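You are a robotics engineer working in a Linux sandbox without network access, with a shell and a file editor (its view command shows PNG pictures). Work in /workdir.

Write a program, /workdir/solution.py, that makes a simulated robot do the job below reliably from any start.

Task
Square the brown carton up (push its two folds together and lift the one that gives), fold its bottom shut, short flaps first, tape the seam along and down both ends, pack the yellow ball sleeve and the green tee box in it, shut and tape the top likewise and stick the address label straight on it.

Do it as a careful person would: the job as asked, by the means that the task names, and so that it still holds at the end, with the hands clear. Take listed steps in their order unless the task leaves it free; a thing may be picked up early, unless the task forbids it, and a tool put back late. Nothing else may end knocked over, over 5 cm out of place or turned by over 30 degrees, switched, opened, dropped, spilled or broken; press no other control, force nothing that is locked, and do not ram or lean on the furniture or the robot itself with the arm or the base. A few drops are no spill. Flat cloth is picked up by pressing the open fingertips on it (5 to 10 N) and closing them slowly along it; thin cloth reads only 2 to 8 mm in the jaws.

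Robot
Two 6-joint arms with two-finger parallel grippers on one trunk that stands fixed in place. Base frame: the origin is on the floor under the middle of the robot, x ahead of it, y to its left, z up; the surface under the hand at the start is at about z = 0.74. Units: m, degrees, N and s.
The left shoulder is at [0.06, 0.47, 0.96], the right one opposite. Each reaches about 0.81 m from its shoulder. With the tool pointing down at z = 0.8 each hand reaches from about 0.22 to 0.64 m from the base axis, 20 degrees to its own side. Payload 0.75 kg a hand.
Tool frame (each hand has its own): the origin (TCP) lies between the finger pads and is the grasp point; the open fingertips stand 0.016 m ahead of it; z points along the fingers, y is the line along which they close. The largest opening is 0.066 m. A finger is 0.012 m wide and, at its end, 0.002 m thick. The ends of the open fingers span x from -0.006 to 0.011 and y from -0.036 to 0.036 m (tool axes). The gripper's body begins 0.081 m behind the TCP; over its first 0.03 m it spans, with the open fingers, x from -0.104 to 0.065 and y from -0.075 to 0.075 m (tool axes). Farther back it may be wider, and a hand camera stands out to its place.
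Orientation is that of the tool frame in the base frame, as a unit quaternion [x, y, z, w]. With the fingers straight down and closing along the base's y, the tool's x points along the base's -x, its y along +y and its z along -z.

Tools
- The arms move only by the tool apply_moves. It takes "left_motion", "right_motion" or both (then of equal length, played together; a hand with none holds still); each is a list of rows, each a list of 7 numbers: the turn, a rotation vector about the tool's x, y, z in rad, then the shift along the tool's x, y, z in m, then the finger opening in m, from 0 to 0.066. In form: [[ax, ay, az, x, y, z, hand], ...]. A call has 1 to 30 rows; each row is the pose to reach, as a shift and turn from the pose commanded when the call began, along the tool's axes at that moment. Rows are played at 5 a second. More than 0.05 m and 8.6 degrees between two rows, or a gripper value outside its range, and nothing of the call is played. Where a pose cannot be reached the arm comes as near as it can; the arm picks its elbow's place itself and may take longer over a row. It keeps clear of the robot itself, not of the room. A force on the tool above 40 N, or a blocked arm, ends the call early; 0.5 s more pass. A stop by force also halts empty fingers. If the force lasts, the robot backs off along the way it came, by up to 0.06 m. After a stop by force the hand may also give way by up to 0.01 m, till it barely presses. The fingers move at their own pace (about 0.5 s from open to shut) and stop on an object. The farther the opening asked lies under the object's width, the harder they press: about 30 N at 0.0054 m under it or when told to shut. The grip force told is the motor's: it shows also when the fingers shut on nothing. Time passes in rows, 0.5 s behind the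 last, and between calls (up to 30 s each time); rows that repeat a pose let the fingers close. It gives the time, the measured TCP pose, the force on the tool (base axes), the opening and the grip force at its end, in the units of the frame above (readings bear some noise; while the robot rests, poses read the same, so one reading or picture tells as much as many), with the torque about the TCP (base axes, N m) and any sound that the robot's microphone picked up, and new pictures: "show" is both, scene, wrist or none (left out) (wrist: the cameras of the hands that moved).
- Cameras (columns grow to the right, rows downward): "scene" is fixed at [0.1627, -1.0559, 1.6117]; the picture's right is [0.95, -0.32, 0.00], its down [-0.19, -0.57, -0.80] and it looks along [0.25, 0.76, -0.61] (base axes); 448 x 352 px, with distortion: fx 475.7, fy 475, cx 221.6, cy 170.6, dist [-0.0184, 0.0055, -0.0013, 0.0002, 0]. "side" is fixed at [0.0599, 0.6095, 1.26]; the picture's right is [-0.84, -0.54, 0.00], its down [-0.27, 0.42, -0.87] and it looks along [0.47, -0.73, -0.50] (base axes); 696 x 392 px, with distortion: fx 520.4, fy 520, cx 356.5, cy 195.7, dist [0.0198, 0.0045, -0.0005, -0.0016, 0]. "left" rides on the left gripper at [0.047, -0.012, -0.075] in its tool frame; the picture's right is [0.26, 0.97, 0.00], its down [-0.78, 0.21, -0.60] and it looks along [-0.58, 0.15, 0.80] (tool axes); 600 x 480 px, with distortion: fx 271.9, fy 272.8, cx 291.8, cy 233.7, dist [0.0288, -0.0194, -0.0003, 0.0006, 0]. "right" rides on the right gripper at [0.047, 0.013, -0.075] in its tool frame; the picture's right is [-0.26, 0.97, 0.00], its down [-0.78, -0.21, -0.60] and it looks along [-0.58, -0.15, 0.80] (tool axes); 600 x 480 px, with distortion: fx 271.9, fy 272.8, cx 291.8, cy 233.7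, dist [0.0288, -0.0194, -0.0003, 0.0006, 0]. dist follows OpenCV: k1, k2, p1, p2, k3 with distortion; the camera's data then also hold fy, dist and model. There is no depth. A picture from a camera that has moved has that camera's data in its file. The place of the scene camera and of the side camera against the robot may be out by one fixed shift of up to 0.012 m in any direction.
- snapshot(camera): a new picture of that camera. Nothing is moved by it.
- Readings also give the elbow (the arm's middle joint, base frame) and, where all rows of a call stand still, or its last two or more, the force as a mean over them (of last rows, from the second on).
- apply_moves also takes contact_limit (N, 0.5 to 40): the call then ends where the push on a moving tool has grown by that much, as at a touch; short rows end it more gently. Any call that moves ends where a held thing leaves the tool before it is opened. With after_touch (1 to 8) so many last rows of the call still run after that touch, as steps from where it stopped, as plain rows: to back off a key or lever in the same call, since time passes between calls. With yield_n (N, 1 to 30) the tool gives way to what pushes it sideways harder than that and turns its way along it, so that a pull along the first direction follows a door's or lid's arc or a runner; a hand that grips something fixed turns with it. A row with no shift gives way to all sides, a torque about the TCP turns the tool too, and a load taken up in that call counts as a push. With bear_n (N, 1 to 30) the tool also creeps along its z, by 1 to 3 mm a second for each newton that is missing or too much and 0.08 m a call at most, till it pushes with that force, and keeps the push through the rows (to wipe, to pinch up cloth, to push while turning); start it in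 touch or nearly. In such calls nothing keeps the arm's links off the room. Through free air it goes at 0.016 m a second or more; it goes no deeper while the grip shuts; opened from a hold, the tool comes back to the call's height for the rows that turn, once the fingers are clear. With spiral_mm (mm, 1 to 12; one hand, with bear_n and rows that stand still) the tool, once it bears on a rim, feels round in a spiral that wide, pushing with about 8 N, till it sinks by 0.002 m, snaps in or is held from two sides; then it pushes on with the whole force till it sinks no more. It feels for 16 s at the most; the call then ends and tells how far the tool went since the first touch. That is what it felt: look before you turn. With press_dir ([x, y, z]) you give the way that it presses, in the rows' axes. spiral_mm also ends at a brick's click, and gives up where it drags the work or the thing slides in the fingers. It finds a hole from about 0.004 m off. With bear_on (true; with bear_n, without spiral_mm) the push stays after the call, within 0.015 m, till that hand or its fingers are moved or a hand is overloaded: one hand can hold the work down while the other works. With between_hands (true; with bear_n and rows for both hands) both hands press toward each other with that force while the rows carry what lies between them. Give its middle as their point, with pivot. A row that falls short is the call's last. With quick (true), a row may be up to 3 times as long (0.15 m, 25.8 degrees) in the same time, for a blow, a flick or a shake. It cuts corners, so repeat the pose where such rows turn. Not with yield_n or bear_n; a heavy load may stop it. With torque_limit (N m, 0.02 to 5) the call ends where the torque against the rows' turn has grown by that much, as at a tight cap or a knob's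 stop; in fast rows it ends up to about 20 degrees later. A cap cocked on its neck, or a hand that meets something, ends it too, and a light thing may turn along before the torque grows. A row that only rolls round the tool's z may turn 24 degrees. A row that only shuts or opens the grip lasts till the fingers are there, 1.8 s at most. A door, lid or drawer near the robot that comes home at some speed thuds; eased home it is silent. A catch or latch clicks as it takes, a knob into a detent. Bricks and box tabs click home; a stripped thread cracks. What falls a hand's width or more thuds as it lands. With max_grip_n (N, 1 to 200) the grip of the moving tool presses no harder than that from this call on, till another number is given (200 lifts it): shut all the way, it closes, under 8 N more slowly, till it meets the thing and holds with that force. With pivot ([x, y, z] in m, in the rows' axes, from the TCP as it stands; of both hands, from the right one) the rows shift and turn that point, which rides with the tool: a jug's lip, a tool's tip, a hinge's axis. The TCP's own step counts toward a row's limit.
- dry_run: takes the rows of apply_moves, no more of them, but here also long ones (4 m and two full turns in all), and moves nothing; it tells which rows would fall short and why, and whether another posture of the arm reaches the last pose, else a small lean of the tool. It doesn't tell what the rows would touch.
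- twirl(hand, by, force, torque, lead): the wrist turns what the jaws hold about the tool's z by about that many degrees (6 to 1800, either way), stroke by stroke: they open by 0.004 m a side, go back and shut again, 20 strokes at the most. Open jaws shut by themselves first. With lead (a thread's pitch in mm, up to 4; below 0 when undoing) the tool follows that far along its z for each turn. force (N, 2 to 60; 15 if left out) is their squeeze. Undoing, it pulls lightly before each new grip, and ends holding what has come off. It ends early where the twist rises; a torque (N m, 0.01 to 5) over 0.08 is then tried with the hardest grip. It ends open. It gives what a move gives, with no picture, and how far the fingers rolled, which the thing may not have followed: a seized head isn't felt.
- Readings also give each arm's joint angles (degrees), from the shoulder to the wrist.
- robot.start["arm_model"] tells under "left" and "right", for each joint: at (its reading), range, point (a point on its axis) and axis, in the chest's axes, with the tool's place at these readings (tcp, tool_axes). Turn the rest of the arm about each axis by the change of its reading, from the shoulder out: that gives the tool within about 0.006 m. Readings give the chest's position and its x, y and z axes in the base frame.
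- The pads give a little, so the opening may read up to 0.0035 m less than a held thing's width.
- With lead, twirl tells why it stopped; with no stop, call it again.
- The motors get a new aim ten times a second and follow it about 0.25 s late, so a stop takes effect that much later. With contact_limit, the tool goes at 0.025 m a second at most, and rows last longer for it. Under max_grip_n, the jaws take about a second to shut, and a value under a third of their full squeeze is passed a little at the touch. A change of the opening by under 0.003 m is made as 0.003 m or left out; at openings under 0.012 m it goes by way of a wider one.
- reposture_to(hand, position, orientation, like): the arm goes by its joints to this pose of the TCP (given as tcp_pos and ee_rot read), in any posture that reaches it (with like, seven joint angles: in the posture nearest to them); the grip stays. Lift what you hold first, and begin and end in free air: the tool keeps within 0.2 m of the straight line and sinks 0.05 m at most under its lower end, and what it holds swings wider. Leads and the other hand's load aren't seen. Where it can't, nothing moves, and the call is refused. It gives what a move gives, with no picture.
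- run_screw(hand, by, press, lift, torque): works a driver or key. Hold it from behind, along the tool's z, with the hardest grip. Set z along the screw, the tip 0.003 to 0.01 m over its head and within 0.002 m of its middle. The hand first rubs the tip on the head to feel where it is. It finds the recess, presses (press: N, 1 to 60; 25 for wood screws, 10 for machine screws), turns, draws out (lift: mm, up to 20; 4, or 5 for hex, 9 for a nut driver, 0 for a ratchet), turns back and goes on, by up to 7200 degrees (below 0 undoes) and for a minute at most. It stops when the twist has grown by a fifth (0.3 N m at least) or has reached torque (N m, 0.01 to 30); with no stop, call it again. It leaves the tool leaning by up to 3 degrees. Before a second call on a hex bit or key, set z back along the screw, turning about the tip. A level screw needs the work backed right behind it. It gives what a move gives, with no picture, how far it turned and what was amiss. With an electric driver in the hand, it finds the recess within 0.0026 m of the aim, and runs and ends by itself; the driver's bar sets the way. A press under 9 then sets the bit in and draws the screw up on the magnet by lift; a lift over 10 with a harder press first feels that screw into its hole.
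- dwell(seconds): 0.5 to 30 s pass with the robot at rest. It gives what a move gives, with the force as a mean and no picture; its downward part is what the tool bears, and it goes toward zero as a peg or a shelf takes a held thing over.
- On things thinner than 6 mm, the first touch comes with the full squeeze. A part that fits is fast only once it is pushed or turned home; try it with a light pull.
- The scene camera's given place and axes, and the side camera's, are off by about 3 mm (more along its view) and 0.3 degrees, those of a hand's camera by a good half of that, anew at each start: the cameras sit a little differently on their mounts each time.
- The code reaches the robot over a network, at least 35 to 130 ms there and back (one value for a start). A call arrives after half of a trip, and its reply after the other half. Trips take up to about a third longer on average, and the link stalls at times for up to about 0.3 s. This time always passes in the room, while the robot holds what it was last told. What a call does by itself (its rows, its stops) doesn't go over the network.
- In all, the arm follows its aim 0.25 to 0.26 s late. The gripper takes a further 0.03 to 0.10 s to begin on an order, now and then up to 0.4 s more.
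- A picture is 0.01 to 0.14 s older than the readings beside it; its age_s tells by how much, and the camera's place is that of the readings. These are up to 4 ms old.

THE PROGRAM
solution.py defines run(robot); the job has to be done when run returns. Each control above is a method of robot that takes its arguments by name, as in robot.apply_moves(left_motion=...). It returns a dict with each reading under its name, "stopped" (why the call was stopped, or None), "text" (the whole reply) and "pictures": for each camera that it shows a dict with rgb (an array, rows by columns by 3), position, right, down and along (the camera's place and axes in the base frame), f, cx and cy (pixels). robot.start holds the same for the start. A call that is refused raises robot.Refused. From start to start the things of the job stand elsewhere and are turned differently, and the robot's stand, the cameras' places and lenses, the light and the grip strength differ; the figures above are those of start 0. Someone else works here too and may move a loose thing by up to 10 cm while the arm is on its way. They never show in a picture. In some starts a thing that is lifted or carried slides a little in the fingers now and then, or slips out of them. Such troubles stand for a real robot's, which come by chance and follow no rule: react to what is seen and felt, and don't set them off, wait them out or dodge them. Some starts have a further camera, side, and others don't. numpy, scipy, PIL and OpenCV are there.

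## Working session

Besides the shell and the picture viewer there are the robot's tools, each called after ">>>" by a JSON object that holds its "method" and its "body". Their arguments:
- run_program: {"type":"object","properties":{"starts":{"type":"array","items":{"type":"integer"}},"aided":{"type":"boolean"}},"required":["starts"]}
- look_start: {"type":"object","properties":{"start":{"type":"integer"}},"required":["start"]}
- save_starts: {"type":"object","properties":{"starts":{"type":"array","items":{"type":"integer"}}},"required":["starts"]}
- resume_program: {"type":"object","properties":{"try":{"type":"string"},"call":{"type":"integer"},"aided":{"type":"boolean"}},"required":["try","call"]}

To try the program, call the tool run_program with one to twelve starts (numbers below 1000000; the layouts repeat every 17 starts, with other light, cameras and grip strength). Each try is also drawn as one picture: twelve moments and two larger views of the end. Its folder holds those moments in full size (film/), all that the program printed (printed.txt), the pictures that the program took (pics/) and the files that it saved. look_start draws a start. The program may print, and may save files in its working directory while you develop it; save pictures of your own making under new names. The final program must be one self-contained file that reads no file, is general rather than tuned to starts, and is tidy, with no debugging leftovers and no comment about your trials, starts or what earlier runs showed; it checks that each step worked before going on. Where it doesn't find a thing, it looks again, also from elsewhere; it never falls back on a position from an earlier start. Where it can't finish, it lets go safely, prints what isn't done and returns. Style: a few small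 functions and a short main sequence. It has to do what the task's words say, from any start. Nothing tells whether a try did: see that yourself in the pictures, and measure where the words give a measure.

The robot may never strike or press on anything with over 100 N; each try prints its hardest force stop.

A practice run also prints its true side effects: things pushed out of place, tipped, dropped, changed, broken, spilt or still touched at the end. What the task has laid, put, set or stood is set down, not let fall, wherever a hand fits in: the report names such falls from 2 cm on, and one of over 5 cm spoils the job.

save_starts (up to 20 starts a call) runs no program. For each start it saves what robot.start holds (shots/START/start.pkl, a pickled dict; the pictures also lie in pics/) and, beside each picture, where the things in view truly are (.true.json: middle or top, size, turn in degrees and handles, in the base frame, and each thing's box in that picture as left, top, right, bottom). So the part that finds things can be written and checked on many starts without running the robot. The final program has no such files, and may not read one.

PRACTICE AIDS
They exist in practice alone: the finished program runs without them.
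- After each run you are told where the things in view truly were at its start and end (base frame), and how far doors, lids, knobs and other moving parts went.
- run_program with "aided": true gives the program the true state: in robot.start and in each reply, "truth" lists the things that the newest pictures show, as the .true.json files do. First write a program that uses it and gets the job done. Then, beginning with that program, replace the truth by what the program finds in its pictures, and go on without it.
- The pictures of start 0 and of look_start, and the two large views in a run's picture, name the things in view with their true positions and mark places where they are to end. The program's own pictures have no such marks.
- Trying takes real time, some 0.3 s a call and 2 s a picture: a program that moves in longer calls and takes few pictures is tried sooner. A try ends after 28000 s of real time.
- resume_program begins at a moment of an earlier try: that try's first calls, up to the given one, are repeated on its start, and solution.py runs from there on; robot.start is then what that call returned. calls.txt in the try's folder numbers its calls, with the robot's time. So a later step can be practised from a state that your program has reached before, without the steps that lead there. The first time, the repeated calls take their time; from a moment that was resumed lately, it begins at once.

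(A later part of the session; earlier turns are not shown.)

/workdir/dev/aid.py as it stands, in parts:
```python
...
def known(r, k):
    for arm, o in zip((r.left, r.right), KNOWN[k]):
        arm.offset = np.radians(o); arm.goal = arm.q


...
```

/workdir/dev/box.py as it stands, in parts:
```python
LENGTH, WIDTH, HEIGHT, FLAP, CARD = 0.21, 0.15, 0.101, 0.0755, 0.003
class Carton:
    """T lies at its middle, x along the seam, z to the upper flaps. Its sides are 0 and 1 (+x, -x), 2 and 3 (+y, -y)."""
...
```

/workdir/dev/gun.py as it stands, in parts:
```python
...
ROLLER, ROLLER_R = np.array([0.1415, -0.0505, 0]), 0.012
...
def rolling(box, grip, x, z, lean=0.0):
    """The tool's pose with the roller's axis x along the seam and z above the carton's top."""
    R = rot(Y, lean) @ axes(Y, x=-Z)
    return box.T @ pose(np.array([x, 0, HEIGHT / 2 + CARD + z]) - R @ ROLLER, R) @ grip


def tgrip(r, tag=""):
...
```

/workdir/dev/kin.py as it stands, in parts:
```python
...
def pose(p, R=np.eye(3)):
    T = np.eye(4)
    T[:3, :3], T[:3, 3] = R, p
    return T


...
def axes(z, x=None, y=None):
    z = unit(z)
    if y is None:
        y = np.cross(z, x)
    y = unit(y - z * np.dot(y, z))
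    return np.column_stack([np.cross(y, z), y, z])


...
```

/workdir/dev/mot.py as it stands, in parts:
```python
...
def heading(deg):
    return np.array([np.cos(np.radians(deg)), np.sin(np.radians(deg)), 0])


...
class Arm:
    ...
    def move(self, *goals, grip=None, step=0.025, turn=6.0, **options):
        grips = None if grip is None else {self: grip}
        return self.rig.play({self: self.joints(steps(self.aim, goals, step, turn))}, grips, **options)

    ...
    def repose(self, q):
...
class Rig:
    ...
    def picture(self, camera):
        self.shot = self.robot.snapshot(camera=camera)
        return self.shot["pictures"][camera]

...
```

```bash
cd /workdir/dev && cat fold.py gun.py e3.py; cat ../last.sh ../sc.py mock.py build.sh
```

```text
HOME = np.radians([15, -5, 90, 0, 85, 0])


def around(arm, box, side=None):
    return arm.obstacles(["carton"]) + box.boxes(side)


def on_top_edge(x, lean, k, back=0.0, depth=0.028):
    """The tool's pose in a flap's frame, its jaws over the flap's end."""
    z = rot(Y, lean) @ -Z
    return tool(np.array([x, -CARD / 2, FLAP - depth]) - back * z, z, y=k * Y)


def on_side_edge(end, lean, k, back=0.0, radius=0.06, depth=0.023):
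    """The tool's pose in a long flap's frame, its jaws over the flap's side edge."""
    z = rot(Y, end * lean) @ -Z
    return tool(np.array([end * (LENGTH / 2 - depth), -CARD / 2, radius]) - back * z, z, y=k * Y)


def grip_flap(arm, T):
    arm.jaws(0.035)
    arm.move(T, step=0.015)
    arm.jaws(0)
    if arm.width < 0.001:
        raise Failed("a flap was missed")


def let_go(arm, back=0.06, width=0.035):
    arm.jaws(width)
    arm.move(arm.aim @ pose(-back * Z), step=0.015)


def crease(r, box, side):
    """Break a short flap's crease by bending it in the jaws; it then keeps the walls from racking."""
    arm, first = r.arms[side], box.upper[side]
    bent = lambda x, lean, k, to, folds: [moved(box.hinge(side, a), 0.002 * Z) @ on_top_edge(x, lean, k) for a in folds]
    make = lambda *o: [box.hinge(side, first) @ on_top_edge(*o[:3], 0.06), *bent(*o, np.linspace(first, o[3], 4))]
    o = arm.begin(make, product((-0.035, 0, 0.035), (-30, -15, 0, 15, 30), (1, -1), (42, 48)), boxes=around(arm, box, side),
                  penalty=lambda x, lean, k, to: (lean / 90) ** 2 - to / 25 + 3, margin=0.012)
    grip_flap(arm, box.hinge(side, first) @ on_top_edge(*o[:3]))
    arm.move(*bent(*o, np.linspace(first, o[3], 12)), *bent(*o, np.linspace(o[3], 20, 5)))
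    box.upper[side] = 20
    let_go(arm); tstate(r, "creased")
    r.world["carton"] = box.boxes()


def hold(r, arm, box, goal):
    """Take the near long flap and slide the carton to the goal."""
    x = 0.07 * SIGN[arm.side]
    G = lambda *o: inv(box.T) @ box.hinge(2, box.upper[2]) @ on_top_edge(x, *o)
    o = arm.begin(lambda *o: [box.T @ G(*o, 0.06), box.T @ G(*o), goal @ G(*o)], product(SIGN[arm.side] * np.array([15, 30, 45]), (1, -1)),
                  penalty=lambda lean, k: ((abs(lean) - 35) / 60) ** 2)
    grip_flap(arm, box.T @ G(*o))
    arm.move(moved(goal @ G(*o), 0.002 * Z), step=0.01)
    arm.move(goal @ G(*o))
    box.T = goal
    r.world["carton"] = box.boxes()


def push_short(r, box, side, to=110, radius=0.056):
    """Push a short flap over with the shut fingertips, close to the wall that is held."""
    arm, near, first = r.arms[side], 1 - 2 * side, box.upper[side]

    def path(o, folds, off=0.0):
        sway, lean, k = o
        z = rot(Y, sway) @ tilt(Y, lean)
        return [box.hinge(side) @ tool(rot(X, -a) @ np.array([0.042 * near, -CARD - 0.002 - off, radius]), z, x=k * X) for a in folds]

    o = arm.begin(lambda *o: path(o, [first], 0.045) + path(o, np.linspace(first, to, 5)),
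                  product((-30, -15, 0, 15, 30), (15, 30), (1, -1)), boxes=around(arm, box, side))
    arm.jaws(0)
    arm.move(*path(o, [first], 0.008))
    for a in np.linspace(first, to, 7)[1:]:
        arm.move(*path(o, [a - 12, a - 6, a]), step=0.004); tstate(r, "push %d" % a)
    arm.move(*path(o, np.linspace(to, 50, 8)), *path(o, [40], 0.04), step=0.01); tstate(r, "back")
    box.upper[side] = 56
    r.world["carton"] = box.boxes()


def pinch_short(r, box, side, depth=0.026):
    """Pinch a short flap toward its wall, so that it stays down."""
    arm, near = r.arms[side], 1 - 2 * side
    hand = lambda x, sway, k, y, z: box.hinge(side) @ tool(np.array([-near * x, y, z]), rot(Y, near * sway) @ -Z, x=k * X)
    make = lambda *o: [hand(*o, 0.018, 0.07), hand(*o, 0.018, -depth), hand(*o, 0.0, -depth)]
    o = arm.begin(make, product((0.015, 0.03, 0.04, 0.05), (10, 20, 30), (1, -1)), boxes=around(arm, box, side), margin=0.02)
    above, wide, narrow = make(*o)
    arm.jaws(OPEN)
    arm.move(wide, step=0.008); tstate(r, "down"); rep(arm)
    arm.move(*[blend(wide, narrow, s) for s in (0.25, 0.5, 0.75)], grip=[0.055, 0.045, 0.035])
    arm.move(narrow, narrow, grip=0.009); tstate(r, "pinch"); print(arm.width)
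    arm.move(*[blend(narrow, wide, s) for s in (0.5, 1, 1)], grip=[0.04, 0.055, 0.055])
    arm.move(above)
    box.upper[side] = 90
    r.world["carton"] = box.boxes()
    look(r, "short done")


def crease_long(r, box, side, bend=78, goal=None):
    """The right hand takes a long flap by its side edge and bends it over; it keeps hold."""
    arm, first, end = r.right, box.upper[side], 1 if side == 2 else -1
    bent = lambda o, folds: [box.hinge(side, a) @ on_side_edge(end, *o) for a in folds]
    o = arm.begin(lambda *o: [box.hinge(side, first) @ on_side_edge(end, *o, 0.06), *bent(o, np.linspace(first, bend, 4))],
                  product((60, 75, 90, 105), (1, -1)), boxes=around(arm, box, side), penalty=lambda lean, k: ((lean - 90) / 60) ** 2)
    grip_flap(arm, bent(o, [first])[0]); tstate(r, "gripped")
    if goal is not None:
        box.T = goal
        arm.move(*bent(o, [first]), step=0.01)
    arm.move(*bent(o, np.linspace(first, bend, 16))); look(r, "bent"); rep(arm)
    box.upper[side] = bend - 5
    r.world["carton"] = box.boxes()
    return lambda to: bent(o, np.linspace(bend, to, 6))


def fold_long(r, box, skip=False):
    le, ri = r.arms
    if not skip:
        ri.move(*crease_long(r, box, 3)(35)); let_go(ri)
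        box.upper[3] = 30
        box = again(r, box)
    ri.move(*crease_long(r, box, 2, goal=pose([0.435, -0.05, box.T[2, 3]], axes(Z, x=Y)))(62)); box.upper[2] = 60
    box = again(r, box)
    hand = lambda lean, k, y, z: box.T @ tool(np.array([0.065, y, HEIGHT / 2 + z]), tilt(-X, lean), y=k * Y)
    make = lambda *o: [hand(*o, y, z) for y, z in ((-0.027, 0.1), (-0.027, 0.058), (-0.004, 0.047), (0.002, 0.028), (0, 0.003))]
    o = le.begin(make, product((30, 40, 45), (1, -1)), boxes=around(le, box), penalty=lambda lean, k: 1 - lean / 100)
    path = make(*o)
    le.jaws(OPEN)
    le.move(*path[1:3], step=0.008); tstate(r, "over")
    le.push = -6 * Z
    le.move(path[3], step=0.004); look(r, "half"); rep(le)
    let_go(ri, width=0.025); tstate(r, "right off")
    le.push = -16 * Z
    le.move(path[4], step=0.004); look(r, "pressed"); rep(le)
    box.upper[2:] = 90, 90
    r.world["carton"] = box.boxes()


def aimed(side, target, z, x, distance):
    """The tool pose, with these axes, that has the target in the upper middle of its camera's picture."""
    R = axes(z, x=x)
    ray = R @ CAM[side][:3, :3] @ unit([0, -0.42, 1])
    return pose(target - distance * ray - R @ CAM[side][:3, 3], R)


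ROLLER, ROLLER_R = np.array([0.1415, -0.0505, 0]), 0.012
GUN = [block([-0.153, -0.027, -0.016], [-0.033, -0.007, 0.016]), block([-0.016, -0.043, -0.029], [0.09, 0.063, 0.029]),
       block([0.09, -0.063, -0.029], [0.154, -0.02, 0.029])]


def take_gun(r, G):
    """Take the gun by the front of its handle, so that the handle's end comes to bear on the hand."""
    arm, grip = r.right, tool(np.array([-0.046, -0.017, -0.016]), tilt(X, 34), x=-X)
    r.world["gun"] = carried(G, GUN)
    r.world.pop("red tape gun", None)
    arm.begin(lambda: [moved(G @ grip, 0.07 * Z), G @ grip], margin=0.002)
    arm.jaws(0.045); arm.move(G @ grip, step=0.01)
    arm.jaws(0); rep(arm)
    arm.load, arm.cargo = 0.45, carried(inv(grip), GUN)
    del r.world["gun"]
    arm.shift(0.12 * Z, step=0.01)
    return grip


def rolling(box, grip, x, z, lean=0.0):
    """The tool's pose with the roller's axis x along the seam and z above the carton's top."""
    R = rot(Y, lean) @ axes(Y, x=-Z)
    return box.T @ pose(np.array([x, 0, HEIGHT / 2 + CARD + z]) - R @ ROLLER, R) @ grip


def tgrip(r, tag=""):
    if type(r.robot).__name__ == "R": return tool(np.array([-0.046, -0.017, -0.016]), tilt(X, 37), x=-X)
    """The tool's pose in the gun's frame, from the truth."""
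    t = truth(r, "red tape gun"); T = r.right.tcp
    c, h = np.array(t["centre"]), np.array(t["handles"][0])
    d = unit(c - h); y0 = -T[:3, 1] * TSIGN
    y = unit(y0 - d * (y0 @ d)); n = np.cross(d, y)
    R = rot(n, -np.degrees(np.arctan2(17, 93))) @ np.column_stack([d, y, n])
    G = pose(c, R); g = inv(G) @ T
    print(tag, "roller", (at(G, ROLLER) * 1000).round(0), "grip", (g[:3, 3] * 1000).round(0), "z", g[:3, 2].round(2), "F", r.right.force.round(0),
          "M", np.round(r.right.reading("ft_torque"), 2), "w", r.right.width, "err", ((T - r.right.aim)[:3, 3] * 1000).round(0), truth(r, "brown carton")["centre"], [l for l in r.last["text"].splitlines() if "heard" in l])
    return g


def put_gun(r, G, grip):
    arm = r.right
    r.world.pop("gun", None)
    arm.begin(lambda: [moved(G @ grip, 0.1 * Z), G @ grip])
    arm.move(moved(G @ grip, 0.012 * Z)); r.picture("scene"); print(truth(r, "red tape gun"))
    arm.load = 0.0
    arm.move(moved(G @ grip, 0.002 * Z), step=0.003); rep(arm)
    arm.jaws(0.045); arm.cargo = []
    arm.shift(0.08 * Z); r.picture("scene"); print(truth(r, "red tape gun"))
    r.world["gun"] = carried(G, GUN)


def peek(arm, target, zs, distance=0.16):
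    make = lambda z, k: [aimed(arm.side, target, zs[z], k * Z + 0.01 * X, distance)]
    arm.begin(make, product(range(len(zs)), (1, -1)))
    return arm.look()


TSIGN = -1


def tape_strip(r, box, grip, start=-0.045, end=0.03):
    """Roll tape up the right end wall, over its edge and along the seam to beyond the middle, and cut it."""
    arm, wall, ahead = r.right, -LENGTH / 2 - CARD - ROLLER_R, box.T[:3, 0]

    def hand(x, z, lean=0.0, press=0.0):
        T = rolling(box, grip, x, z, lean)
        return pose(T[:3, 3], rot(box.T[:3, 1], -press) @ T[:3, :3])

    def go(tag, *T, step=0.005):
        arm.move(*T, step=step); r.picture("scene"); tgrip(r, tag)

    arm.begin(lambda: [hand(wall - 0.04, 0.02), hand(wall, start, 8), hand(wall, start, 8, 18), hand(wall, 0.012), hand(end, 0.012), hand(end, 0.11, -25)])
    r.picture("scene"); grip = tgrip(r)
    arm.move(hand(wall - 0.02, start, 8))
    arm.push = 4 * ahead
    for press in (8, 11, 14, 17, 20):
        go("press %d" % press, hand(wall, start, 8, press))
        if r.heard("rip"):
            break
    go("up", hand(wall, start, 8, press + 2), hand(wall, 0.002, 8, press + 2), step=0.003)
    arm.push = np.zeros(3)
    go("corner", *[hand(wall + 0.012 * s * s, 0.002 + 0.012 * s, 8 - 8 * s * s, (press + 2) * (1 - s)) for s in np.linspace(0.1, 1, 10)])
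    grip = tgrip(r)
    arm.push = -9 * Z
    go("top", hand(wall + 0.014, 0.011), hand(wall + 0.014, 0.011))
    go("roll", hand(end, 0.011), step=0.008)
    arm.push = np.zeros(3)
    go("cut", hand(end, 0.04), hand(end, 0.11, -25), step=0.01)
    return tgrip(r)


def hold_shut(r, box):
    """The left hand presses on both long flaps."""
    arm = r.left
    hand = lambda lean, k, z: box.T @ tool(np.array([0.065, 0, HEIGHT / 2 + CARD + z]), tilt(-X, lean), y=k * Y)
    o = arm.begin(lambda *o: [hand(*o, 0.04), hand(*o, 0.0)], product((30, 40, 45), (1, -1)), penalty=lambda lean, k: 1 - lean / 100)
    arm.jaws(OPEN); arm.move(hand(*o, 0.008))
    arm.push = -14 * Z
    arm.move(*[hand(*o, 0.003)] * 3); rep(arm)


def lift_off(arm):
    arm.push = np.zeros(3)
    arm.shift(0.015 * Z, step=0.005)
    arm.move(arm.aim @ pose(-0.04 * Z))


def on_wall(T, side, roll, lean, k, out=0.0, height=0.0):
    """The open fingertips against the middle of a wall of the carton at T."""
    R = rot(Y, roll) @ rot(X, -lean)
    tip = np.array([0, -CARD - out - 0.007 * abs(np.sin(np.radians(lean))), height])
    return Carton(T).wall(side) @ tool(tip, R @ Y, y=k * R @ X)


def carry(r, box, sides, path, leans, options, height=0.0, force=6.0):
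    """Squeeze the carton between the hands and lead it along the path; `leans` scale the tools' lean on the way."""
    hands = []
    for arm, side in zip(r.arms, sides):
        hand = lambda o, i, out=0.0, side=side: on_wall(path[i], side, o[0], o[1] * leans[i], o[2], out, height)
        o = arm.begin(lambda *o: [hand(o, 0, 0.03), *[hand(o, i) for i in range(len(path))], hand(o, -1, 0.03)], options,
                      boxes=arm.obstacles(["carton"]), penalty=lambda roll, lean, k: abs(roll) / 200 + abs(lean - 40) / 100)
        arm.jaws(OPEN)
        hands.append(lambda i, out=0.0, hand=hand, o=o: hand(o, i, out))
    r.both([hand(0, 0.004) for hand in hands], step=0.01)
    for i in [0, *range(len(path))]:
        for arm, side in zip(r.arms, sides):
            arm.push = force * Carton(path[i]).wall(side)[:3, 1]
        r.both([hand(i) for hand in hands], step=0.012, turn=4); look(r, "carry"); rep(r.left); rep(r.right)
    r.left.push = r.right.push = np.zeros(3)
    r.both([hand(-1, 0.006) for hand in hands], step=0.003)
    r.both([hand(-1, 0.03) for hand in hands], step=0.01); look(r, "let go")
    box.T = path[-1]
    r.world["carton"] = box.boxes()


def turn(r, box, station, by):
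    """Turn the shut carton on the table by one stroke."""
    goal = pose([*station, box.T[2, 3]], rot(Z, by) @ box.T[:3, :3])
    path = [blend(box.T, goal, s) for s in np.linspace(0, 1, int(abs(by) / 25) + 2)]
    left = max(range(4), key=lambda side: Carton(blend(box.T, goal, 0.5)).wall(side)[:3, 1] @ -Y)
    carry(r, box, (left, left ^ 1), path, [1] * len(path), list(product((-45, -22, 0, 22, 45), (30, 45, 60), (1, -1))), height=0.012)


def flip(r, box, station):
    """Turn the carton over, about its seam."""
    high = lambda a: pose([*station, 0.915], rot(Y, a) @ rot(Z, 90))
    turns = np.linspace(0, -180, 7)
    path = [box.T, *map(high, turns), pose([*station, TABLE + HEIGHT / 2 + CARD + 0.002], high(-180)[:3, :3])]
    carry(r, box, (0, 1), path, [1, *np.cos(np.radians(turns)), -1], list(product((0,), (30, 35), (1, -1))))


def run(robot):
    r = Rig(robot); known(r, 13)
    le, ri = r.arms
    ri.repose(ri.goal); le.repose(le.goal)
    box = tstand(r)
    fold_long(r, box, True)
    G = pose([0.524, -0.626, 0.769], rot(Z, 10)); station = (0.435, -0.03)
    box = again(r, box)
    grip = tape_strip(r, box, take_gun(r, G))
    put_gun(r, G, grip); lift_off(le); r.picture("scene")
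    for by in (45, 90, 45):
        box = again2(r, box)
        turn(r, box, station, by)
    box = again2(r, box)
    if box.T[1, 0] < 0: box.T = box.T @ pose(0 * Z, rot(Z, 180))
    hold_shut(r, box)
    grip = tape_strip(r, box, take_gun(r, G))
    put_gun(r, G, grip); lift_off(le); r.picture("scene")
    box = again2(r, box)
    flip(r, box, station)
    r.picture("scene")


again2 = again
#!/bin/bash
# usage: last.sh [pattern] [cols] [scale]  -> prints log of the newest run, montage of pics in v/a.png
cd /workdir; d=$(ls -d runs/* | sort | tail -1); echo $d
grep -v "^travel" $d/log.txt 2>/dev/null | cut -c1-220 | tail -${N:-70}; tail -8 $d/printed.txt | cut -c1-200
f=$(ls $d/pics/*.png | grep -v /000_ | grep -E "${1:-.}"); [ -n "$f" ] && python3 mont.py v/a.png ${2:-3} ${3:-0.8} $f
import glob, cv2, numpy as np, sys
d=sorted(glob.glob('/workdir/runs/*'))[-1]; cam=sys.argv[1]; n=int(sys.argv[2])
r0,r1,c0,c1=map(int,sys.argv[3].split(','))
fs=sorted(glob.glob(d+f'/pics/*{cam}.png'))[-n:]; k=400/(c1-c0)
ims=[cv2.resize(cv2.imread(f)[r0:r1,c0:c1],None,fx=k,fy=k,interpolation=cv2.INTER_CUBIC) for f in fs]
while len(ims)%4: ims.append(ims[0]*0)
cv2.imwrite('/workdir/v/a.png',np.vstack([np.hstack(ims[i:i+4]) for i in range(0,len(ims),4)]))
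if len(sys.argv)<5: print(''.join(l for l in open(d+'/log.txt') if not l.startswith(('[]','travel'))))
"""Kinematics-only stand-in: python3 mock.py <start.pkl>; runs ../solution.py to catch errors."""
import sys, pickle, copy, os, numpy as np
from scipy.spatial.transform import Rotation as Rot
src = open('/workdir/solution.py').read()
st = eval(open(sys.argv[1] + '/begin.txt').read()); st['pictures'] = pickle.load(open('/workdir/shots/13/start.pkl', 'rb'))['pictures']
os.makedirs('/tmp/mock', exist_ok=True); os.chdir('/tmp/mock')
G = {}; exec(compile(src, 'solution.py', 'exec'), G)
class R:
    mock = True
    class Refused(Exception): pass
    def __init__(s): s.start = st; s.s = dict(st); s.s['stopped'] = None; s.s['text'] = ''; s.n = 0
    def T(s, h): return G['pose'](s.s[h + '_tcp_pos'], Rot.from_quat(s.s[h + '_ee_rot']).as_matrix())
    def put(s, h, T, near):
        q = G['ik'](h, T, np.radians(np.delete(near, 2)))
        if q is None: print('MOCK: unreachable', h, T[:3, 3]); return
        s.s[h + '_tcp_pos'] = T[:3, 3].tolist(); s.s[h + '_ee_rot'] = Rot.from_matrix(T[:3, :3]).as_quat().tolist(); s.s[h + '_joint angles'] = np.insert(np.degrees(q), 2, 0).tolist()
    def out(s, dt): s.s['time'] += dt; s.n += 1; return dict(s.s)
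    def apply_moves(s, **k):
        for h in ('left', 'right'):
            if h + '_motion' in k:
                T0 = s.T(h); n = len(k[h + '_motion'])
                for w in k[h + '_motion']:
                    s.put(h, T0 @ G['pose'](w[3:6], Rot.from_rotvec(w[:3]).as_matrix()), s.s[h + '_joint angles']); s.s[h + '_width'] = max(w[6], 0.003)
        return s.out(0.5 + n / 5)
    def reposture_to(s, hand, position, orientation, like): s.put(hand, G['pose'](position, Rot.from_quat(orientation).as_matrix()), like); return s.out(2)
    def snapshot(s, camera): return dict(pictures={camera: st['pictures'].get(camera) or next(iter(st['pictures'].values()), None)}, truth=st.get('truth'))
    def dwell(s, seconds): return s.out(seconds)
r = R()
try: G['run'](r); print('MOCK ok', r.n, 'calls', round(r.s['time'] - st['time']), 's')
except Exception:
    import traceback; print(''.join(traceback.format_exc().splitlines(True)[-9:])); print(''.join(open('log.txt').readlines()[-4:]))
#!/bin/bash
cd /workdir/dev; cat kin.py vis.py mot.py box.py aid.py "$@" > ../solution.py; python3 -m py_compile ../solution.py
```

>>> {"method": "resume_program", "body": {"try": "runs/040_start13", "call": 254, "aided": true}}

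```text
start 13: the program crashed; ended at 499 s after 94 calls; force stops 0; side effects: none; picture: runs/052_start13/film.png
truly, at the start (base frame, m): brown carton middle [0.48, -0.225, 0.742], turned -90.0 degrees; yellow ball sleeve middle [0.494, 0.112, 0.763], turned -171.0 degrees; brown carton inside top [0.435, -0.225, 0.818], turned -90.0 degrees; green tee box middle [0.455, -0.009, 0.755], turned 73.0 degrees; address label middle [0.601, 0.03, 0.815], turned -90.0 degrees; brown carton back bottom flap middle [0.391, -0.375, 0.751], turned to 0.0 degrees (shut 90.0, open 0.0); brown carton front bottom flap middle [0.391, -0.225, 0.742], turned to 0.0 degrees (shut 90.0, open 0.0); brown carton left bottom flap middle [0.395, -0.195, 0.748], turned to 0.0 degrees (shut 90.0, open 0.0); brown carton right bottom flap middle [0.395, -0.405, 0.744], turned to -0.0 degrees (shut 90.0, open 0.0); brown carton back wall middle [0.48, -0.375, 0.751], turned to 178.0 degrees (shut 90.0, open 0.0); brown carton left wall middle [0.48, -0.195, 0.748], turned to 2.0 degrees (shut 90.0, open 0.0); brown carton right wall middle [0.48, -0.405, 0.744], turned to 2.0 degrees (shut 90.0, open 0.0); brown carton back top flap middle [0.569, -0.375, 0.751], turned to 0.0 degrees (shut 90.0, open 0.0); brown carton left top flap middle [0.565, -0.195, 0.748], turned to 0.0 degrees (shut 90.0, open 0.0); brown carton front top flap middle [0.569, -0.225, 0.742], turned to 0.0 degrees (shut 90.0, open 0.0); brown carton right top flap middle [0.565, -0.405, 0.744], turned to -0.0 degrees (shut 90.0, open 0.0)
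truly, at the end (base frame, m): brown carton middle [0.394, -0.063, 0.866], turned -43.0 degrees; yellow ball sleeve middle [0.479, 0.276, 0.763], turned -172.0 degrees; brown carton inside top [0.446, -0.008, 0.911], turned -43.0 degrees; green tee box middle [0.35, 0.292, 0.755], turned 73.0 degrees; address label middle [0.601, 0.03, 0.815], turned -90.0 degrees; brown carton left wall middle [0.368, 0.066, 0.866], turned to 90.2 degrees (shut 90.0, open 0.0); brown carton right wall middle [0.524, -0.08, 0.866], turned to 90.2 degrees (shut 90.0, open 0.0); brown carton left bottom flap middle [0.396, 0.04, 0.913], turned to 89.7 degrees (shut 90.0, open 0.0); brown carton right bottom flap middle [0.496, -0.054, 0.913], turned to 89.7 degrees (shut 90.0, open 0.0); brown carton left top flap middle [0.369, 0.066, 0.782], turned to 1.2 degrees (shut 90.0, open 0.0); brown carton right top flap middle [0.524, -0.081, 0.782], turned to 0.0 degrees (shut 90.0, open 0.0); brown carton front bottom flap middle [0.42, -0.036, 0.917], turned to 90.0 degrees (shut 90.0, open 0.0); brown carton back bottom flap middle [0.472, 0.021, 0.917], turned to 90.0 degrees (shut 90.0, open 0.0); brown carton back wall middle [0.498, 0.049, 0.866], turned to 89.8 degrees (shut 90.0, open 0.0); brown carton front top flap middle [0.394, -0.063, 0.778], turned to 1.3 degrees (shut 90.0, open 0.0); brown carton back top flap middle [0.499, 0.049, 0.778], turned to -0.2 degrees (shut 90.0, open 0.0)
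truly, parts that move: brown carton back bottom flap turns from 90 (shut) to 0 (open) degrees: 0 at the start, 0 to 90.3 on the way, 90 at the end; brown carton front bottom flap turns from 90 (shut) to 0 (open) degrees: 0 at the start, 0 to 90.3 on the way, 90 at the end; brown carton left bottom flap turns from 90 (shut) to 0 (open) degrees: 0 at the start, 0 to 90.2 on the way, 89.7 at the end; brown carton right bottom flap turns from 90 (shut) to 0 (open) degrees: -0 at the start, -0 to 90.2 on the way, 89.7 at the end; brown carton back wall turns from 90 (shut) to 0 (open) degrees: 178 at the start, 89.8 to 178 on the way, 89.8 at the end; brown carton left wall turns from 90 (shut) to 0 (open) degrees: 2 at the start, 2 to 90.2 on the way, 90.2 at the end; brown carton right wall turns from 90 (shut) to 0 (open) degrees: 2 at the start, 2 to 90.2 on the way, 90.2 at the end; brown carton back top flap turns from 90 (shut) to 0 (open) degrees: 0 at the start, -0.2 to 1 on the way, -0.2 at the end
Traceback (most recent call last):
  File "solution.py", line 1157, in run
    turn(r, box, station, by)
    ~~~~^^^^^^^^^^^^^^^^^^^^^
  File "solution.py", line 1134, in turn
    carry(r, box, (left, left ^ 1), path, [1] * len(path), list(product((-45, -22, 0, 22, 45), (30, 45, 60), (1, -1))), height=0.012)
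    ~~~~~^^^^^^^^^^^^^^^^^^^^^^^^^^^^^^^^^^^^^^^^^^^^^^^^^^^^^^^^^^^^^^^^^^^^^^^^^^^^^^^^^^^^^^^^^^^^^^^^^^^^^^^^^^^^^^^^^^^^^^^^^^^^
  File "solution.py", line 1113, in carry
    o = arm.begin(lambda *o: [hand(o, 0, 0.03), *[hand(o, i) for i in range(len(path))], hand(o, -1, 0.03)], options,
  File "solution.py", line 507, in begin
    self.travel(q)
    ~~~~~~~~~~~^^^
  File "solution.py", line 502, in travel
    raise Failed(f"the {self.side} arm finds no free way")
<run_path>.Failed: the left arm finds no free way
```

```bash
cd /workdir && cut -c1-230 runs/052_start13/log.txt | tail -75; ls runs/052_start13/pics | tail -40 | tr '\n' ' '
```

```text
 t=396 walls 87.6 87.6 | bot LRFB   82   88    0   36 | top    1    0    1    1 [0.354, -0.005, 0.866] -91.0 90
choose right [90 -1] cost 0.10 room 57 [ 20.  17. 130. -72. -79.  32.]
travel right 0 [0.039 0.04 ]
gripped t=401 walls 87.5 87.5 | bot LRFB   82   88    1   36 | top    1    0    1    1 [0.354, -0.005, 0.866] -91.0 90
bent t=406 walls 90.2 90.2 | bot LRFB   89   89   74   28 | top    1    0    2    0 [0.361, -0.048, 0.866] -90.0 90
 r pos [ 0.42  -0.146  0.934] err [ 1. -1.  4.] [ 0. -1. -0.] F [-3.  0.  4.] w 0.0029 q [ 19.  33. 113. -74. -80. 109.]
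 t=408 walls 90.2 90.2 | bot LRFB   88   88   60   28 | top    1    0    2    0 [0.361, -0.048, 0.866] -90.0 90
choose left [45 -1] cost 0.62 room 14 [ 37.  30.  64.  40.  62. -65.]
travel left 2 [0.065 0.027]
over t=415 walls 90.1 90.1 | bot LRFB   88   88   60   41 | top    1    0    2    0 [0.357, -0.047, 0.866] -89.0 90
half t=417 walls 90.0 90.0 | bot LRFB   88   88   60   61 | top    1    0    2    0 [0.357, -0.047, 0.866] -89.0 90
 l pos [0.438 0.031 0.959] err [3. 2. 4.] [-0. -1.  0.] F [1. 0. 9.] w 0.0661 q [ 38.  28.  81.  46.  49. -76.]
right off t=420 walls 90.0 90.0 | bot LRFB   88   88   60   61 | top    1    0    2    0 [0.357, -0.047, 0.866] -89.0 90
pressed t=422 walls 90.1 90.1 | bot LRFB   90   90   90   90 | top    1    0    1    1 [0.358, -0.047, 0.866] -89.0 90
 l pos [0.437 0.028 0.934] err [ 1. -1.  3.] [-1.  0.  0.] F [ 0.  1. 19.] w 0.0653 q [ 39.  30.  82.  49.  47. -79.]
 t=422 walls 90.1 90.1 | bot LRFB   90   90   90   90 | top    1    0    1    1 [0.358, -0.047, 0.866] -89.0 90
choose right [] cost 0.10 room 5 [-34.  20. 117.  55.  28. -90.]
travel right 2 [0.036 0.032]
 r pos [ 0.472 -0.652  0.766] err [-1.  0. -0.] [ 0.  0. -0.] F [-4.  1.  2.] w 0.0218 q [ -34.   31.  117.   75.   23. -112.]
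choose right [] cost 0.09 room 59 [  47.   -9.  102.  -48.   52. -116.]
travel right 0 [0.065 0.041]
 roller [ 449. -208.  935.] grip [-58. -20.  -5.] z [ 0.61 -0.   -0.79] F [ 1.  0. -6.] M [ 0.1   0.05 -0.09] w 0.0218 err [ 1. -0. -2.] [0.358, -0.047, 0.866] []
press 8 roller [ 436. -167.  874.] grip [-60. -19.  -5.] z [ 0.61 -0.07 -0.79] F [-3. -8. -5.] M [-0.75 -0.04 -0.11] w 0.0232 err [ 1. -0.  0.] [0.358, -0.047, 0.866] []
press 11 roller [ 437. -167.  869.] grip [-60. -19.  -5.] z [ 0.61 -0.1  -0.79] F [ 4.  2. -4.] M [-0.79 -0.1  -0.08] w 0.0241 err [ 1. -0. -4.] [0.358, -0.047, 0.866] ['heard: rip']
up roller [ 437. -166.  917.] grip [-60. -21.  -5.] z [ 0.6  -0.11 -0.79] F [ 1. -3. -7.] M [-0.68 -0.07  0.01] w 0.0247 err [ 1. -0. -3.] [0.358, -0.047, 0.866] ['heard: rip, rip']
corner roller [ 438. -158.  926.] grip [-62. -20.  -5.] z [ 0.62 -0.02 -0.78] F [ 4.  5. -2.] M [-0.02 -0.05 -0.09] w 0.0221 err [-0.  2. -2.] [0.358, -0.047, 0.866] []
 roller [ 438. -158.  926.] grip [-62. -20.  -5.] z [ 0.62 -0.02 -0.78] F [ 4.  5. -2.] M [-0.02 -0.05 -0.09] w 0.0221 err [-0.  2. -2.] [0.358, -0.047, 0.866] []
top roller [ 438. -157.  925.] grip [-62. -20.  -5.] z [ 0.62 -0.02 -0.78] F [ 2. -0. -2.] M [-0.37 -0.03 -0.07] w 0.0221 err [ 2. -4. -5.] [0.358, -0.047, 0.866] []
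roll roller [375.   2. 933.] grip [-66. -21.  -7.] z [ 0.4   0.02 -0.92] F [-3. -5. -4.] M [ 0.15 -0.03 -0.02] w 0.0221 err [-2.  1. -7.] [0.357, -0.047, 0.866] ['heard: rip, snap']
cut roller [ 460.   -8. 1024.] grip [-68. -21. -10.] z [ 0.73 -0.   -0.68] F [ 3.  5. -1.] M [-0.18  0.05 -0.07] w 0.022 err [ 1.  2. -3.] [0.357, -0.047, 0.866] []
 roller [ 460.   -8. 1024.] grip [-68. -21. -10.] z [ 0.73 -0.   -0.68] F [ 3.  5. -1.] M [-0.18  0.05 -0.07] w 0.022 err [ 1.  2. -3.] [0.357, -0.047, 0.866] []
choose right [] cost 0.08 room 22 [-40.  17. 124. -97. -34.  59.]
travel right 10 [0.022 0.065]
refused [ -3.  -1.  92. -43.  25. -52.] [-25.   2. 105. -71.   3.   4.]
refused [-25.   2. 105. -71.   3.   4.] [ -46.    4.  118. -100.  -20.   59.]
{'name': 'red tape gun', 'centre': [0.525, -0.625, 0.776], 'size': [0.307, 0.125, 0.058], 'yaw': 12.0, 'tilt': 6, 'foot_top_z': [0.73, 0.821], 'handles': [[0.438, -0.662, 0.784]]}
 r pos [ 0.461 -0.657  0.762] err [0. 2. 1.] [-0. -0.  0.] F [-3.  2.  2.] w 0.0218 q [-40.  34. 123. -72. -35.  30.]
{'name': 'red tape gun', 'centre': [0.525, -0.629, 0.769], 'size': [0.307, 0.125, 0.058], 'yaw': 11.0, 'tilt': 0, 'foot_top_z': [0.74, 0.798], 'handles': [[0.437, -0.664, 0.769]]}
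 t=476 walls 90.2 90.2 | bot LRFB   90   90   90   90 | top    1    0    2    0 [0.357, -0.046, 0.866] -89.0 90
choose left [ 0 30 -1] cost 0.18 room 55 [ 27.  29. 106. -96. -50.  56.]
travel left 2 [0.036 0.028]
choose right [-45  45  -1] cost 0.35 room 65 [ 25.  15. 132. -52. -34. -24.]
travel right 2 [0.025 0.028]
carry t=493 walls 90.2 90.2 | bot LRFB   90   90   90   90 | top    1    0    2    0 [0.357, -0.046, 0.866] -89.0 90
 l pos [0.428 0.076 0.888] err [-3. -5.  2.] [-0.  0. -0.] F [-4.  8.  2.] w 0.0659 q [ 31.  31. 101. -95. -48.  59.]
 r pos [ 0.426 -0.165  0.886] err [-2.  4. -0.] [0. 0. 0.] F [-3. -6.  2.] w 0.0659 q [ 31.  16. 129. -46. -31. -26.]
carry t=493 walls 90.2 90.2 | bot LRFB   90   90   90   90 | top    1    0    2    0 [0.357, -0.046, 0.866] -89.0 90
 l pos [0.428 0.076 0.888] err [-3. -5.  2.] [-0.  0. -0.] F [-4.  6.  2.] w 0.0659 q [ 31.  31. 101. -95. -48.  59.]
 r pos [ 0.426 -0.165  0.886] err [-2.  4. -0.] [0. 0. 0.] F [-3. -7.  2.] w 0.0659 q [ 31.  16. 128. -46. -31. -26.]
carry t=495 walls 90.2 90.2 | bot LRFB   90   90   90   90 | top    1    0    1    0 [0.361, -0.063, 0.866] -66.0 90
 l pos [0.384 0.075 0.887] err [-0. -2.  1.] [-0. -0. -0.] F [ 4.  1. -4.] w 0.0659 q [ 43.  20. 121. -49. -28.  33.]
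 r pos [ 0.471 -0.147  0.887] err [-6.  7.  1.] [0. 0. 1.] F [-2. -4.  2.] w 0.0659 q [ 22.  28. 106. -92. -47.   1.]
carry t=497 walls 90.2 90.2 | bot LRFB   90   90   90   90 | top    1    0    1    0 [0.394, -0.064, 0.866] -43.0 90
 l pos [0.348 0.057 0.889] err [3. 0. 3.] [-0. -0.  0.] F [-4.  6.  2.] w 0.0659 q [ 61.  19. 124.  36. -26. -24.]
 r pos [ 0.513 -0.114  0.887] err [-6.  8.  1.] [0. 0. 1.] F [-4. -4.  2.] w 0.0659 q [  21.   46.   72. -114.  -69.   15.]
let go t=499 walls 90.2 90.2 | bot LRFB   90   90   90   90 | top    1    0    1    0 [0.394, -0.063, 0.866] -43.0 90
 t=499 walls 90.2 90.2 | bot LRFB   90   90   90   90 | top    1    0    1    0 [0.394, -0.063, 0.866] -43.0 90
choose left [45 45 -1] cost 0.39 room 48 [  23.   48.   68. -113.  -65.   19.]
325_side.json 325_side.png 326_side.json 326_side.png 339_scene.json 339_scene.png 342_scene.json 342_scene.png 344_scene.json 344_scene.png 346_scene.json 346_scene.png 348_scene.json 348_scene.png 350_scene.json 350_scene.png 352_scene.json 352_scene.png 354_scene.json 354_scene.png 365_scene.json 365_scene.png 369_scene.json 369_scene.png 372_scene.json 372_scene.png 373_side.json 373_side.png 387_side.json 387_side.png 389_side.json 389_side.png 391_side.json 391_side.png 393_side.json 393_side.png 396_side.json 396_side.png 397_side.json 397_side.png 
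```

View /workdir/runs/052_start13/film.png

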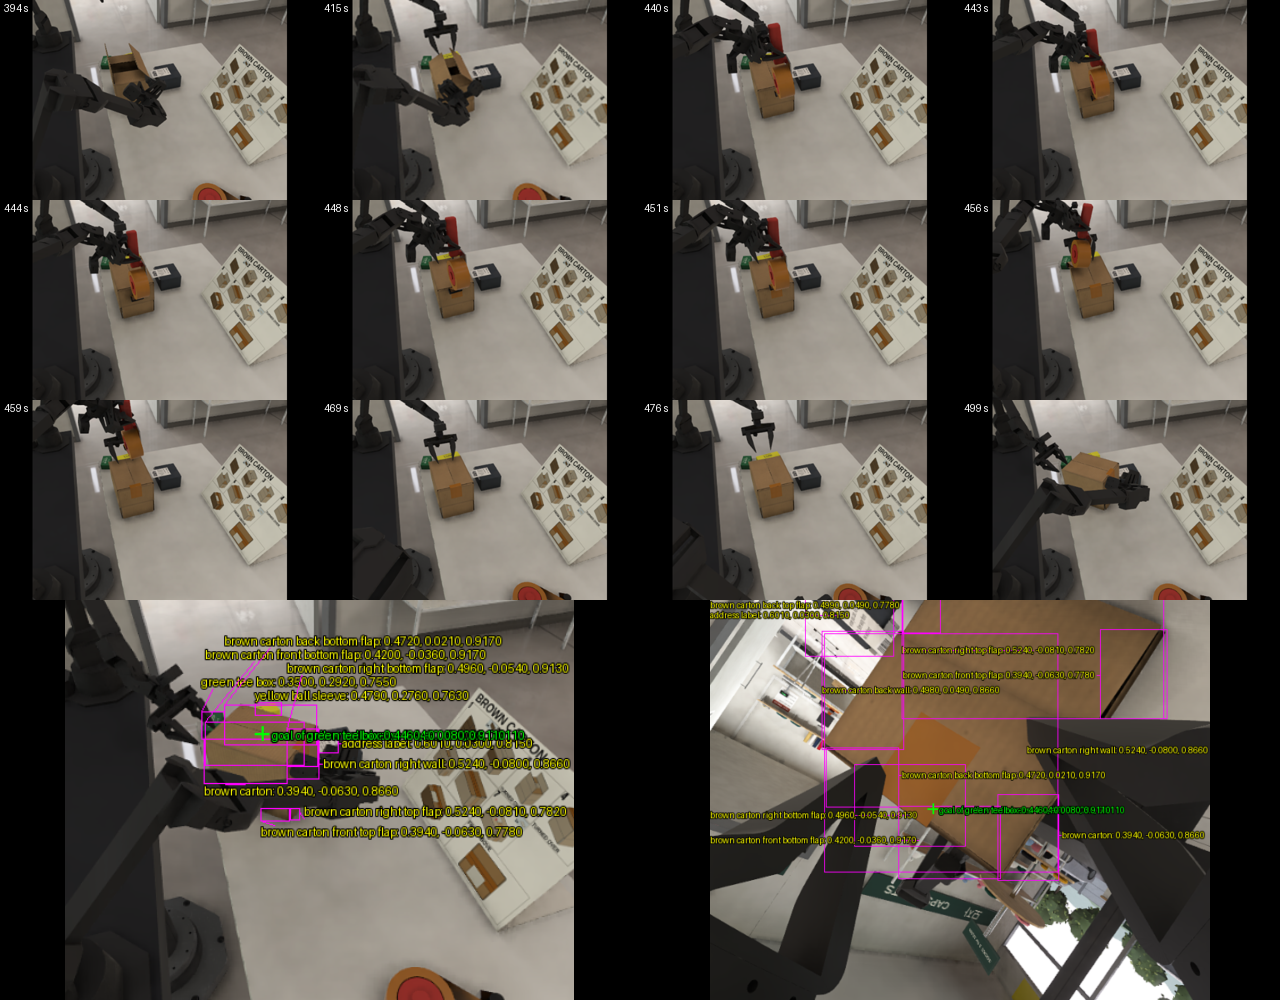

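```bash
cd /workdir && python3 - <<'E'
import cv2, numpy as np
d='runs/052_start13/pics/'
ims=[cv2.resize(cv2.imread(d+f'{n}_scene.png')[30:230,110:270],None,fx=2.5,fy=2.5,interpolation=cv2.INTER_CUBIC) for n in (346,348,350,352,354,372)]
cv2.imwrite('v/a.png',np.vstack([np.hstack(ims[:3]),np.hstack(ims[3:])]))
a=[cv2.imread(d+f'{n}_side.png') for n in (373,397)]
cv2.imwrite('v/b.png',np.hstack(a))
E
sed -n 340,358p runs/052_start13/calls.txt | cut -c1-200
```

```text
340 495.3 s snapshot
341 497.1 s apply_moves
342 497.2 s snapshot
343 498.1 s apply_moves
344 499.3 s apply_moves
345 499.4 s snapshot
346 499.4 s snapshot
```

View /workdir/v/a.png

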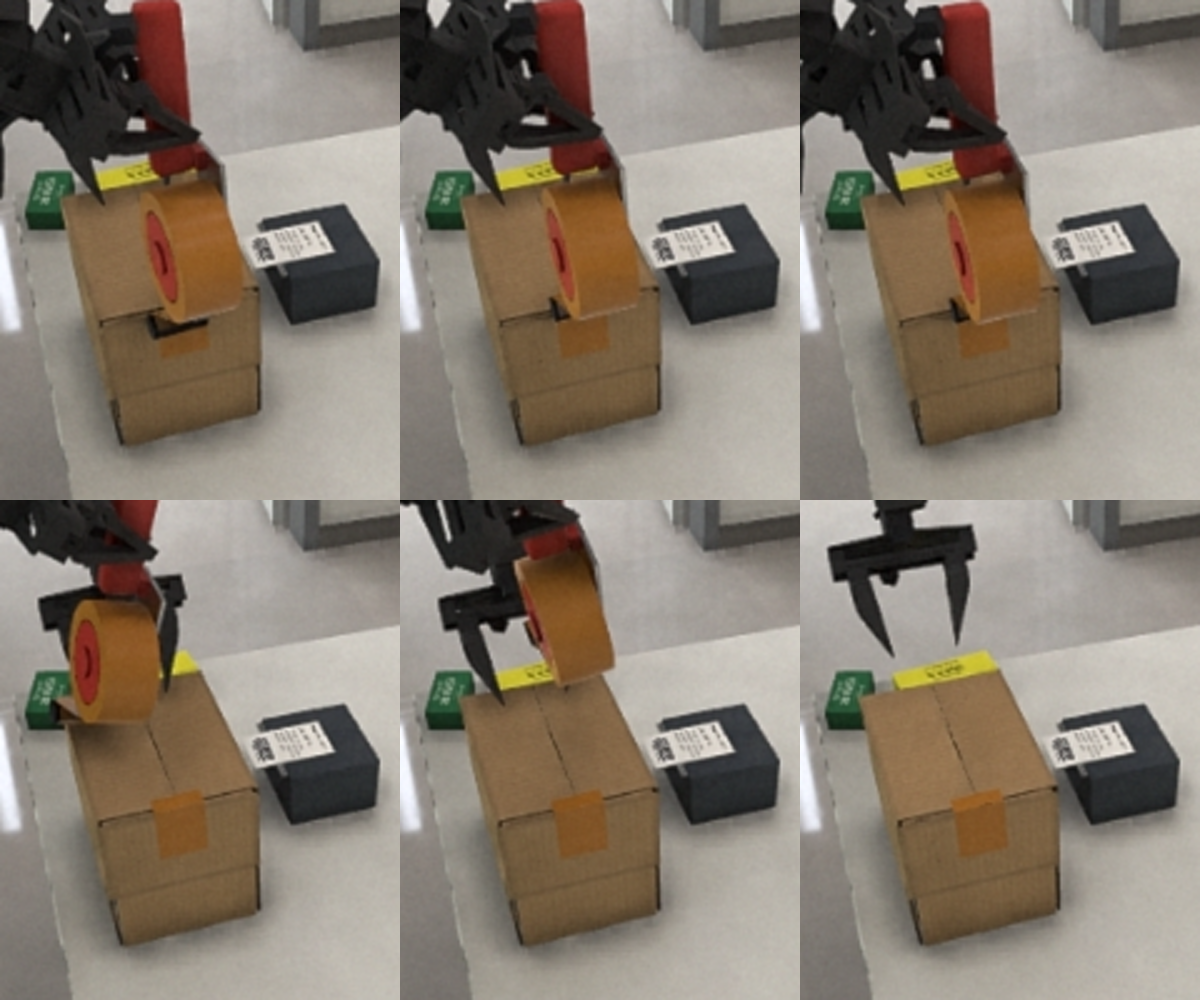

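View /workdir/v/b.png

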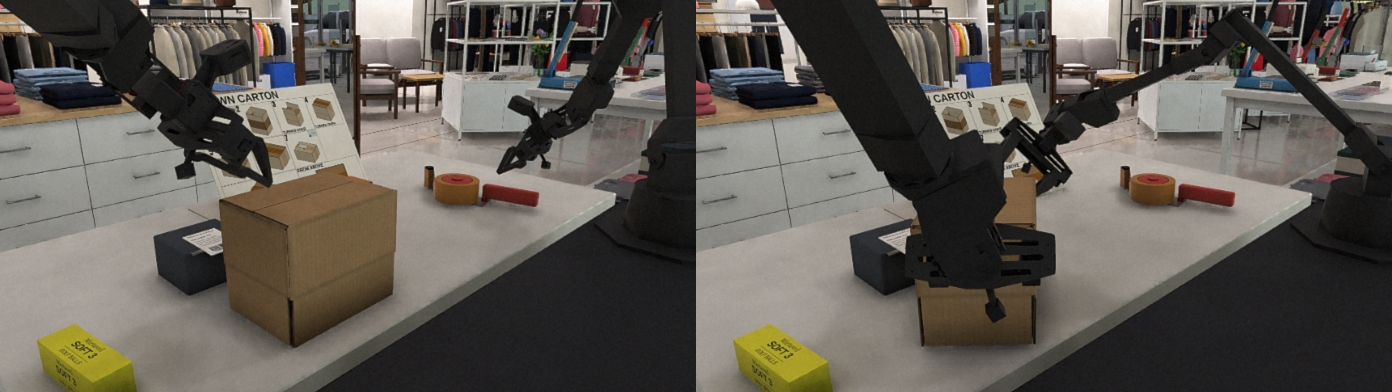

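```bash
cd /workdir && sed -n 280,306p runs/052_start13/calls.txt | cut -c1-100 | tr '\n' ';'; echo; cat runs/052_start13/pics/346_scene.json | head -c 600; echo; grep -n "roller" runs/047_start13/log.txt | cut -c1-200 | head -30
```

```text
280 424.6 s reposture_to;281 426.2 s reposture_to;282 427.9 s reposture_to;283 428.8 s reposture_to;284 430.0 s apply_moves;285 432.1 s apply_moves;286 433.3 s apply_moves;287 436.3 s apply_moves;288 438.1 s reposture_to;289 439.8 s reposture_to;290 439.9 s snapshot;291 441.2 s apply_moves;292 442.6 s apply_moves;293 442.6 s snapshot;294 443.5 s apply_moves;295 443.5 s snapshot;296 447.5 s apply_moves;297 447.6 s snapshot;298 450.1 s apply_moves;299 450.2 s snapshot;300 451.1 s apply_moves;301 451.2 s snapshot;302 455.6 s apply_moves;303 455.7 s snapshot;304 458.9 s apply_moves;305 458.9 s snapshot;306 460.6 s reposture_to;
{"position": [0.3276, -0.8054, 1.5037], "right": [0.953, -0.3029, 0.0], "down": [-0.2139, -0.673, -0.7081], "along": [0.2145, 0.6748, -0.7062], "f": 376.8, "cx": 221.6, "cy": 170.6, "fy": 376.2, "dist": [-0.0184, 0.0055, -0.0013, 0.0002, 0], "model": "radial", "age_s": 0.107}
1: roller [ 439. -116.  931.] grip [-63. -19.  -5.] z [ 0.61  0.01 -0.79] F [-0. -0.  3.] M [ 0.25 -0.11  0.06] w 0.0218 err [-0.  0.  0.] [0.359, -0.097, 0.866]
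6:edge roller [425.  17. 925.] grip [-61. -20.  -4.] z [ 0.61  0.04 -0.79] F [-0.  2.  1.] M [ 0.29 -0.02 -0.11] w 0.0225 err [ -4.   4. -13.] [0.359, -0.097, 0.866]
8:out roller [434.  32. 936.] grip [-62. -20.  -4.] z [ 0.61  0.   -0.79] F [-3. -6. -6.] M [ 0.06 -0.07  0.07] w 0.0218 err [0. 0. 2.] [0.359, -0.097, 0.866]
10:out roller [434.  54. 935.] grip [-62. -19.  -4.] z [ 0.61  0.   -0.79] F [-2. -5. -6.] M [ 0.04 -0.11  0.07] w 0.0218 err [ 0. -0.  2.] [0.359, -0.097, 0.866]
12:down 0 roller [434.  53. 919.] grip [-62. -20.  -4.] z [ 0.61  0.01 -0.79] F [ 0.  1. -2.] M [-0.1   0.06 -0.08] w 0.0218 err [ 0. -0.  0.] [0.359, -0.097, 0.866]
14:down -0.012 roller [434.  53. 908.] grip [-62. -20.  -4.] z [ 0.61  0.   -0.79] F [-1.  0. -2.] M [-0.09  0.08 -0.1 ] w 0.0218 err [ 1. -1.  1.] [0.359, -0.097, 0.866]
16:down -0.022 roller [437.  54. 900.] grip [-62. -19.  -4.] z [ 0.61 -0.   -0.79] F [-0.  0. -1.] M [-0.03  0.12 -0.1 ] w 0.0218 err [ 1. -0.  3.] [0.359, -0.097, 0.866]
18:tip roller [431.  56. 908.] grip [-61. -20.  -5.] z [ 0.61  0.01 -0.79] F [ 4.  7. -2.] M [-0.06  0.06 -0.11] w 0.0218 err [ 0.  2. -1.] [0.359, -0.097, 0.866]
20:away roller [431.  81. 908.] grip [-62. -19.  -5.] z [ 0.6  0.  -0.8] F [-2. -6. -6.] M [-0.03 -0.06  0.08] w 0.0218 err [ 1. -0.  1.] [0.359, -0.097, 0.866]
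```

```bash
cd /workdir/dev && cat > e3.py <<'E'


def run(robot):
    r = Rig(robot); known(r, 13)
    le, arm = r.arms
    arm.load = 0.45
    arm.repose(arm.goal)
    r.picture("scene")
    box = Carton(pose([0.4345, -0.047, 0.866], axes(Z, x=heading(91))))
    wall = -LENGTH / 2 - CARD - ROLLER_R
    grip = tgrip(r)
    hand = lambda x, z: rolling(box, grip, x, z)
    def go(tag, *T, step=0.005):
        arm.move(*T, step=step); r.picture("scene"); tgrip(r, tag)
    arm.push = -9 * Z
    go("top", hand(wall + 0.014, 0.011), hand(wall + 0.014, 0.011))
    for x in np.arange(wall + 0.024, 0.03, 0.016):
        go("roll %.3f" % x, hand(x, 0.011), step=0.008)
        r.picture("left")
E
./build.sh hack.py fold.py gun.py e3.py
```

```text
(no output)
```

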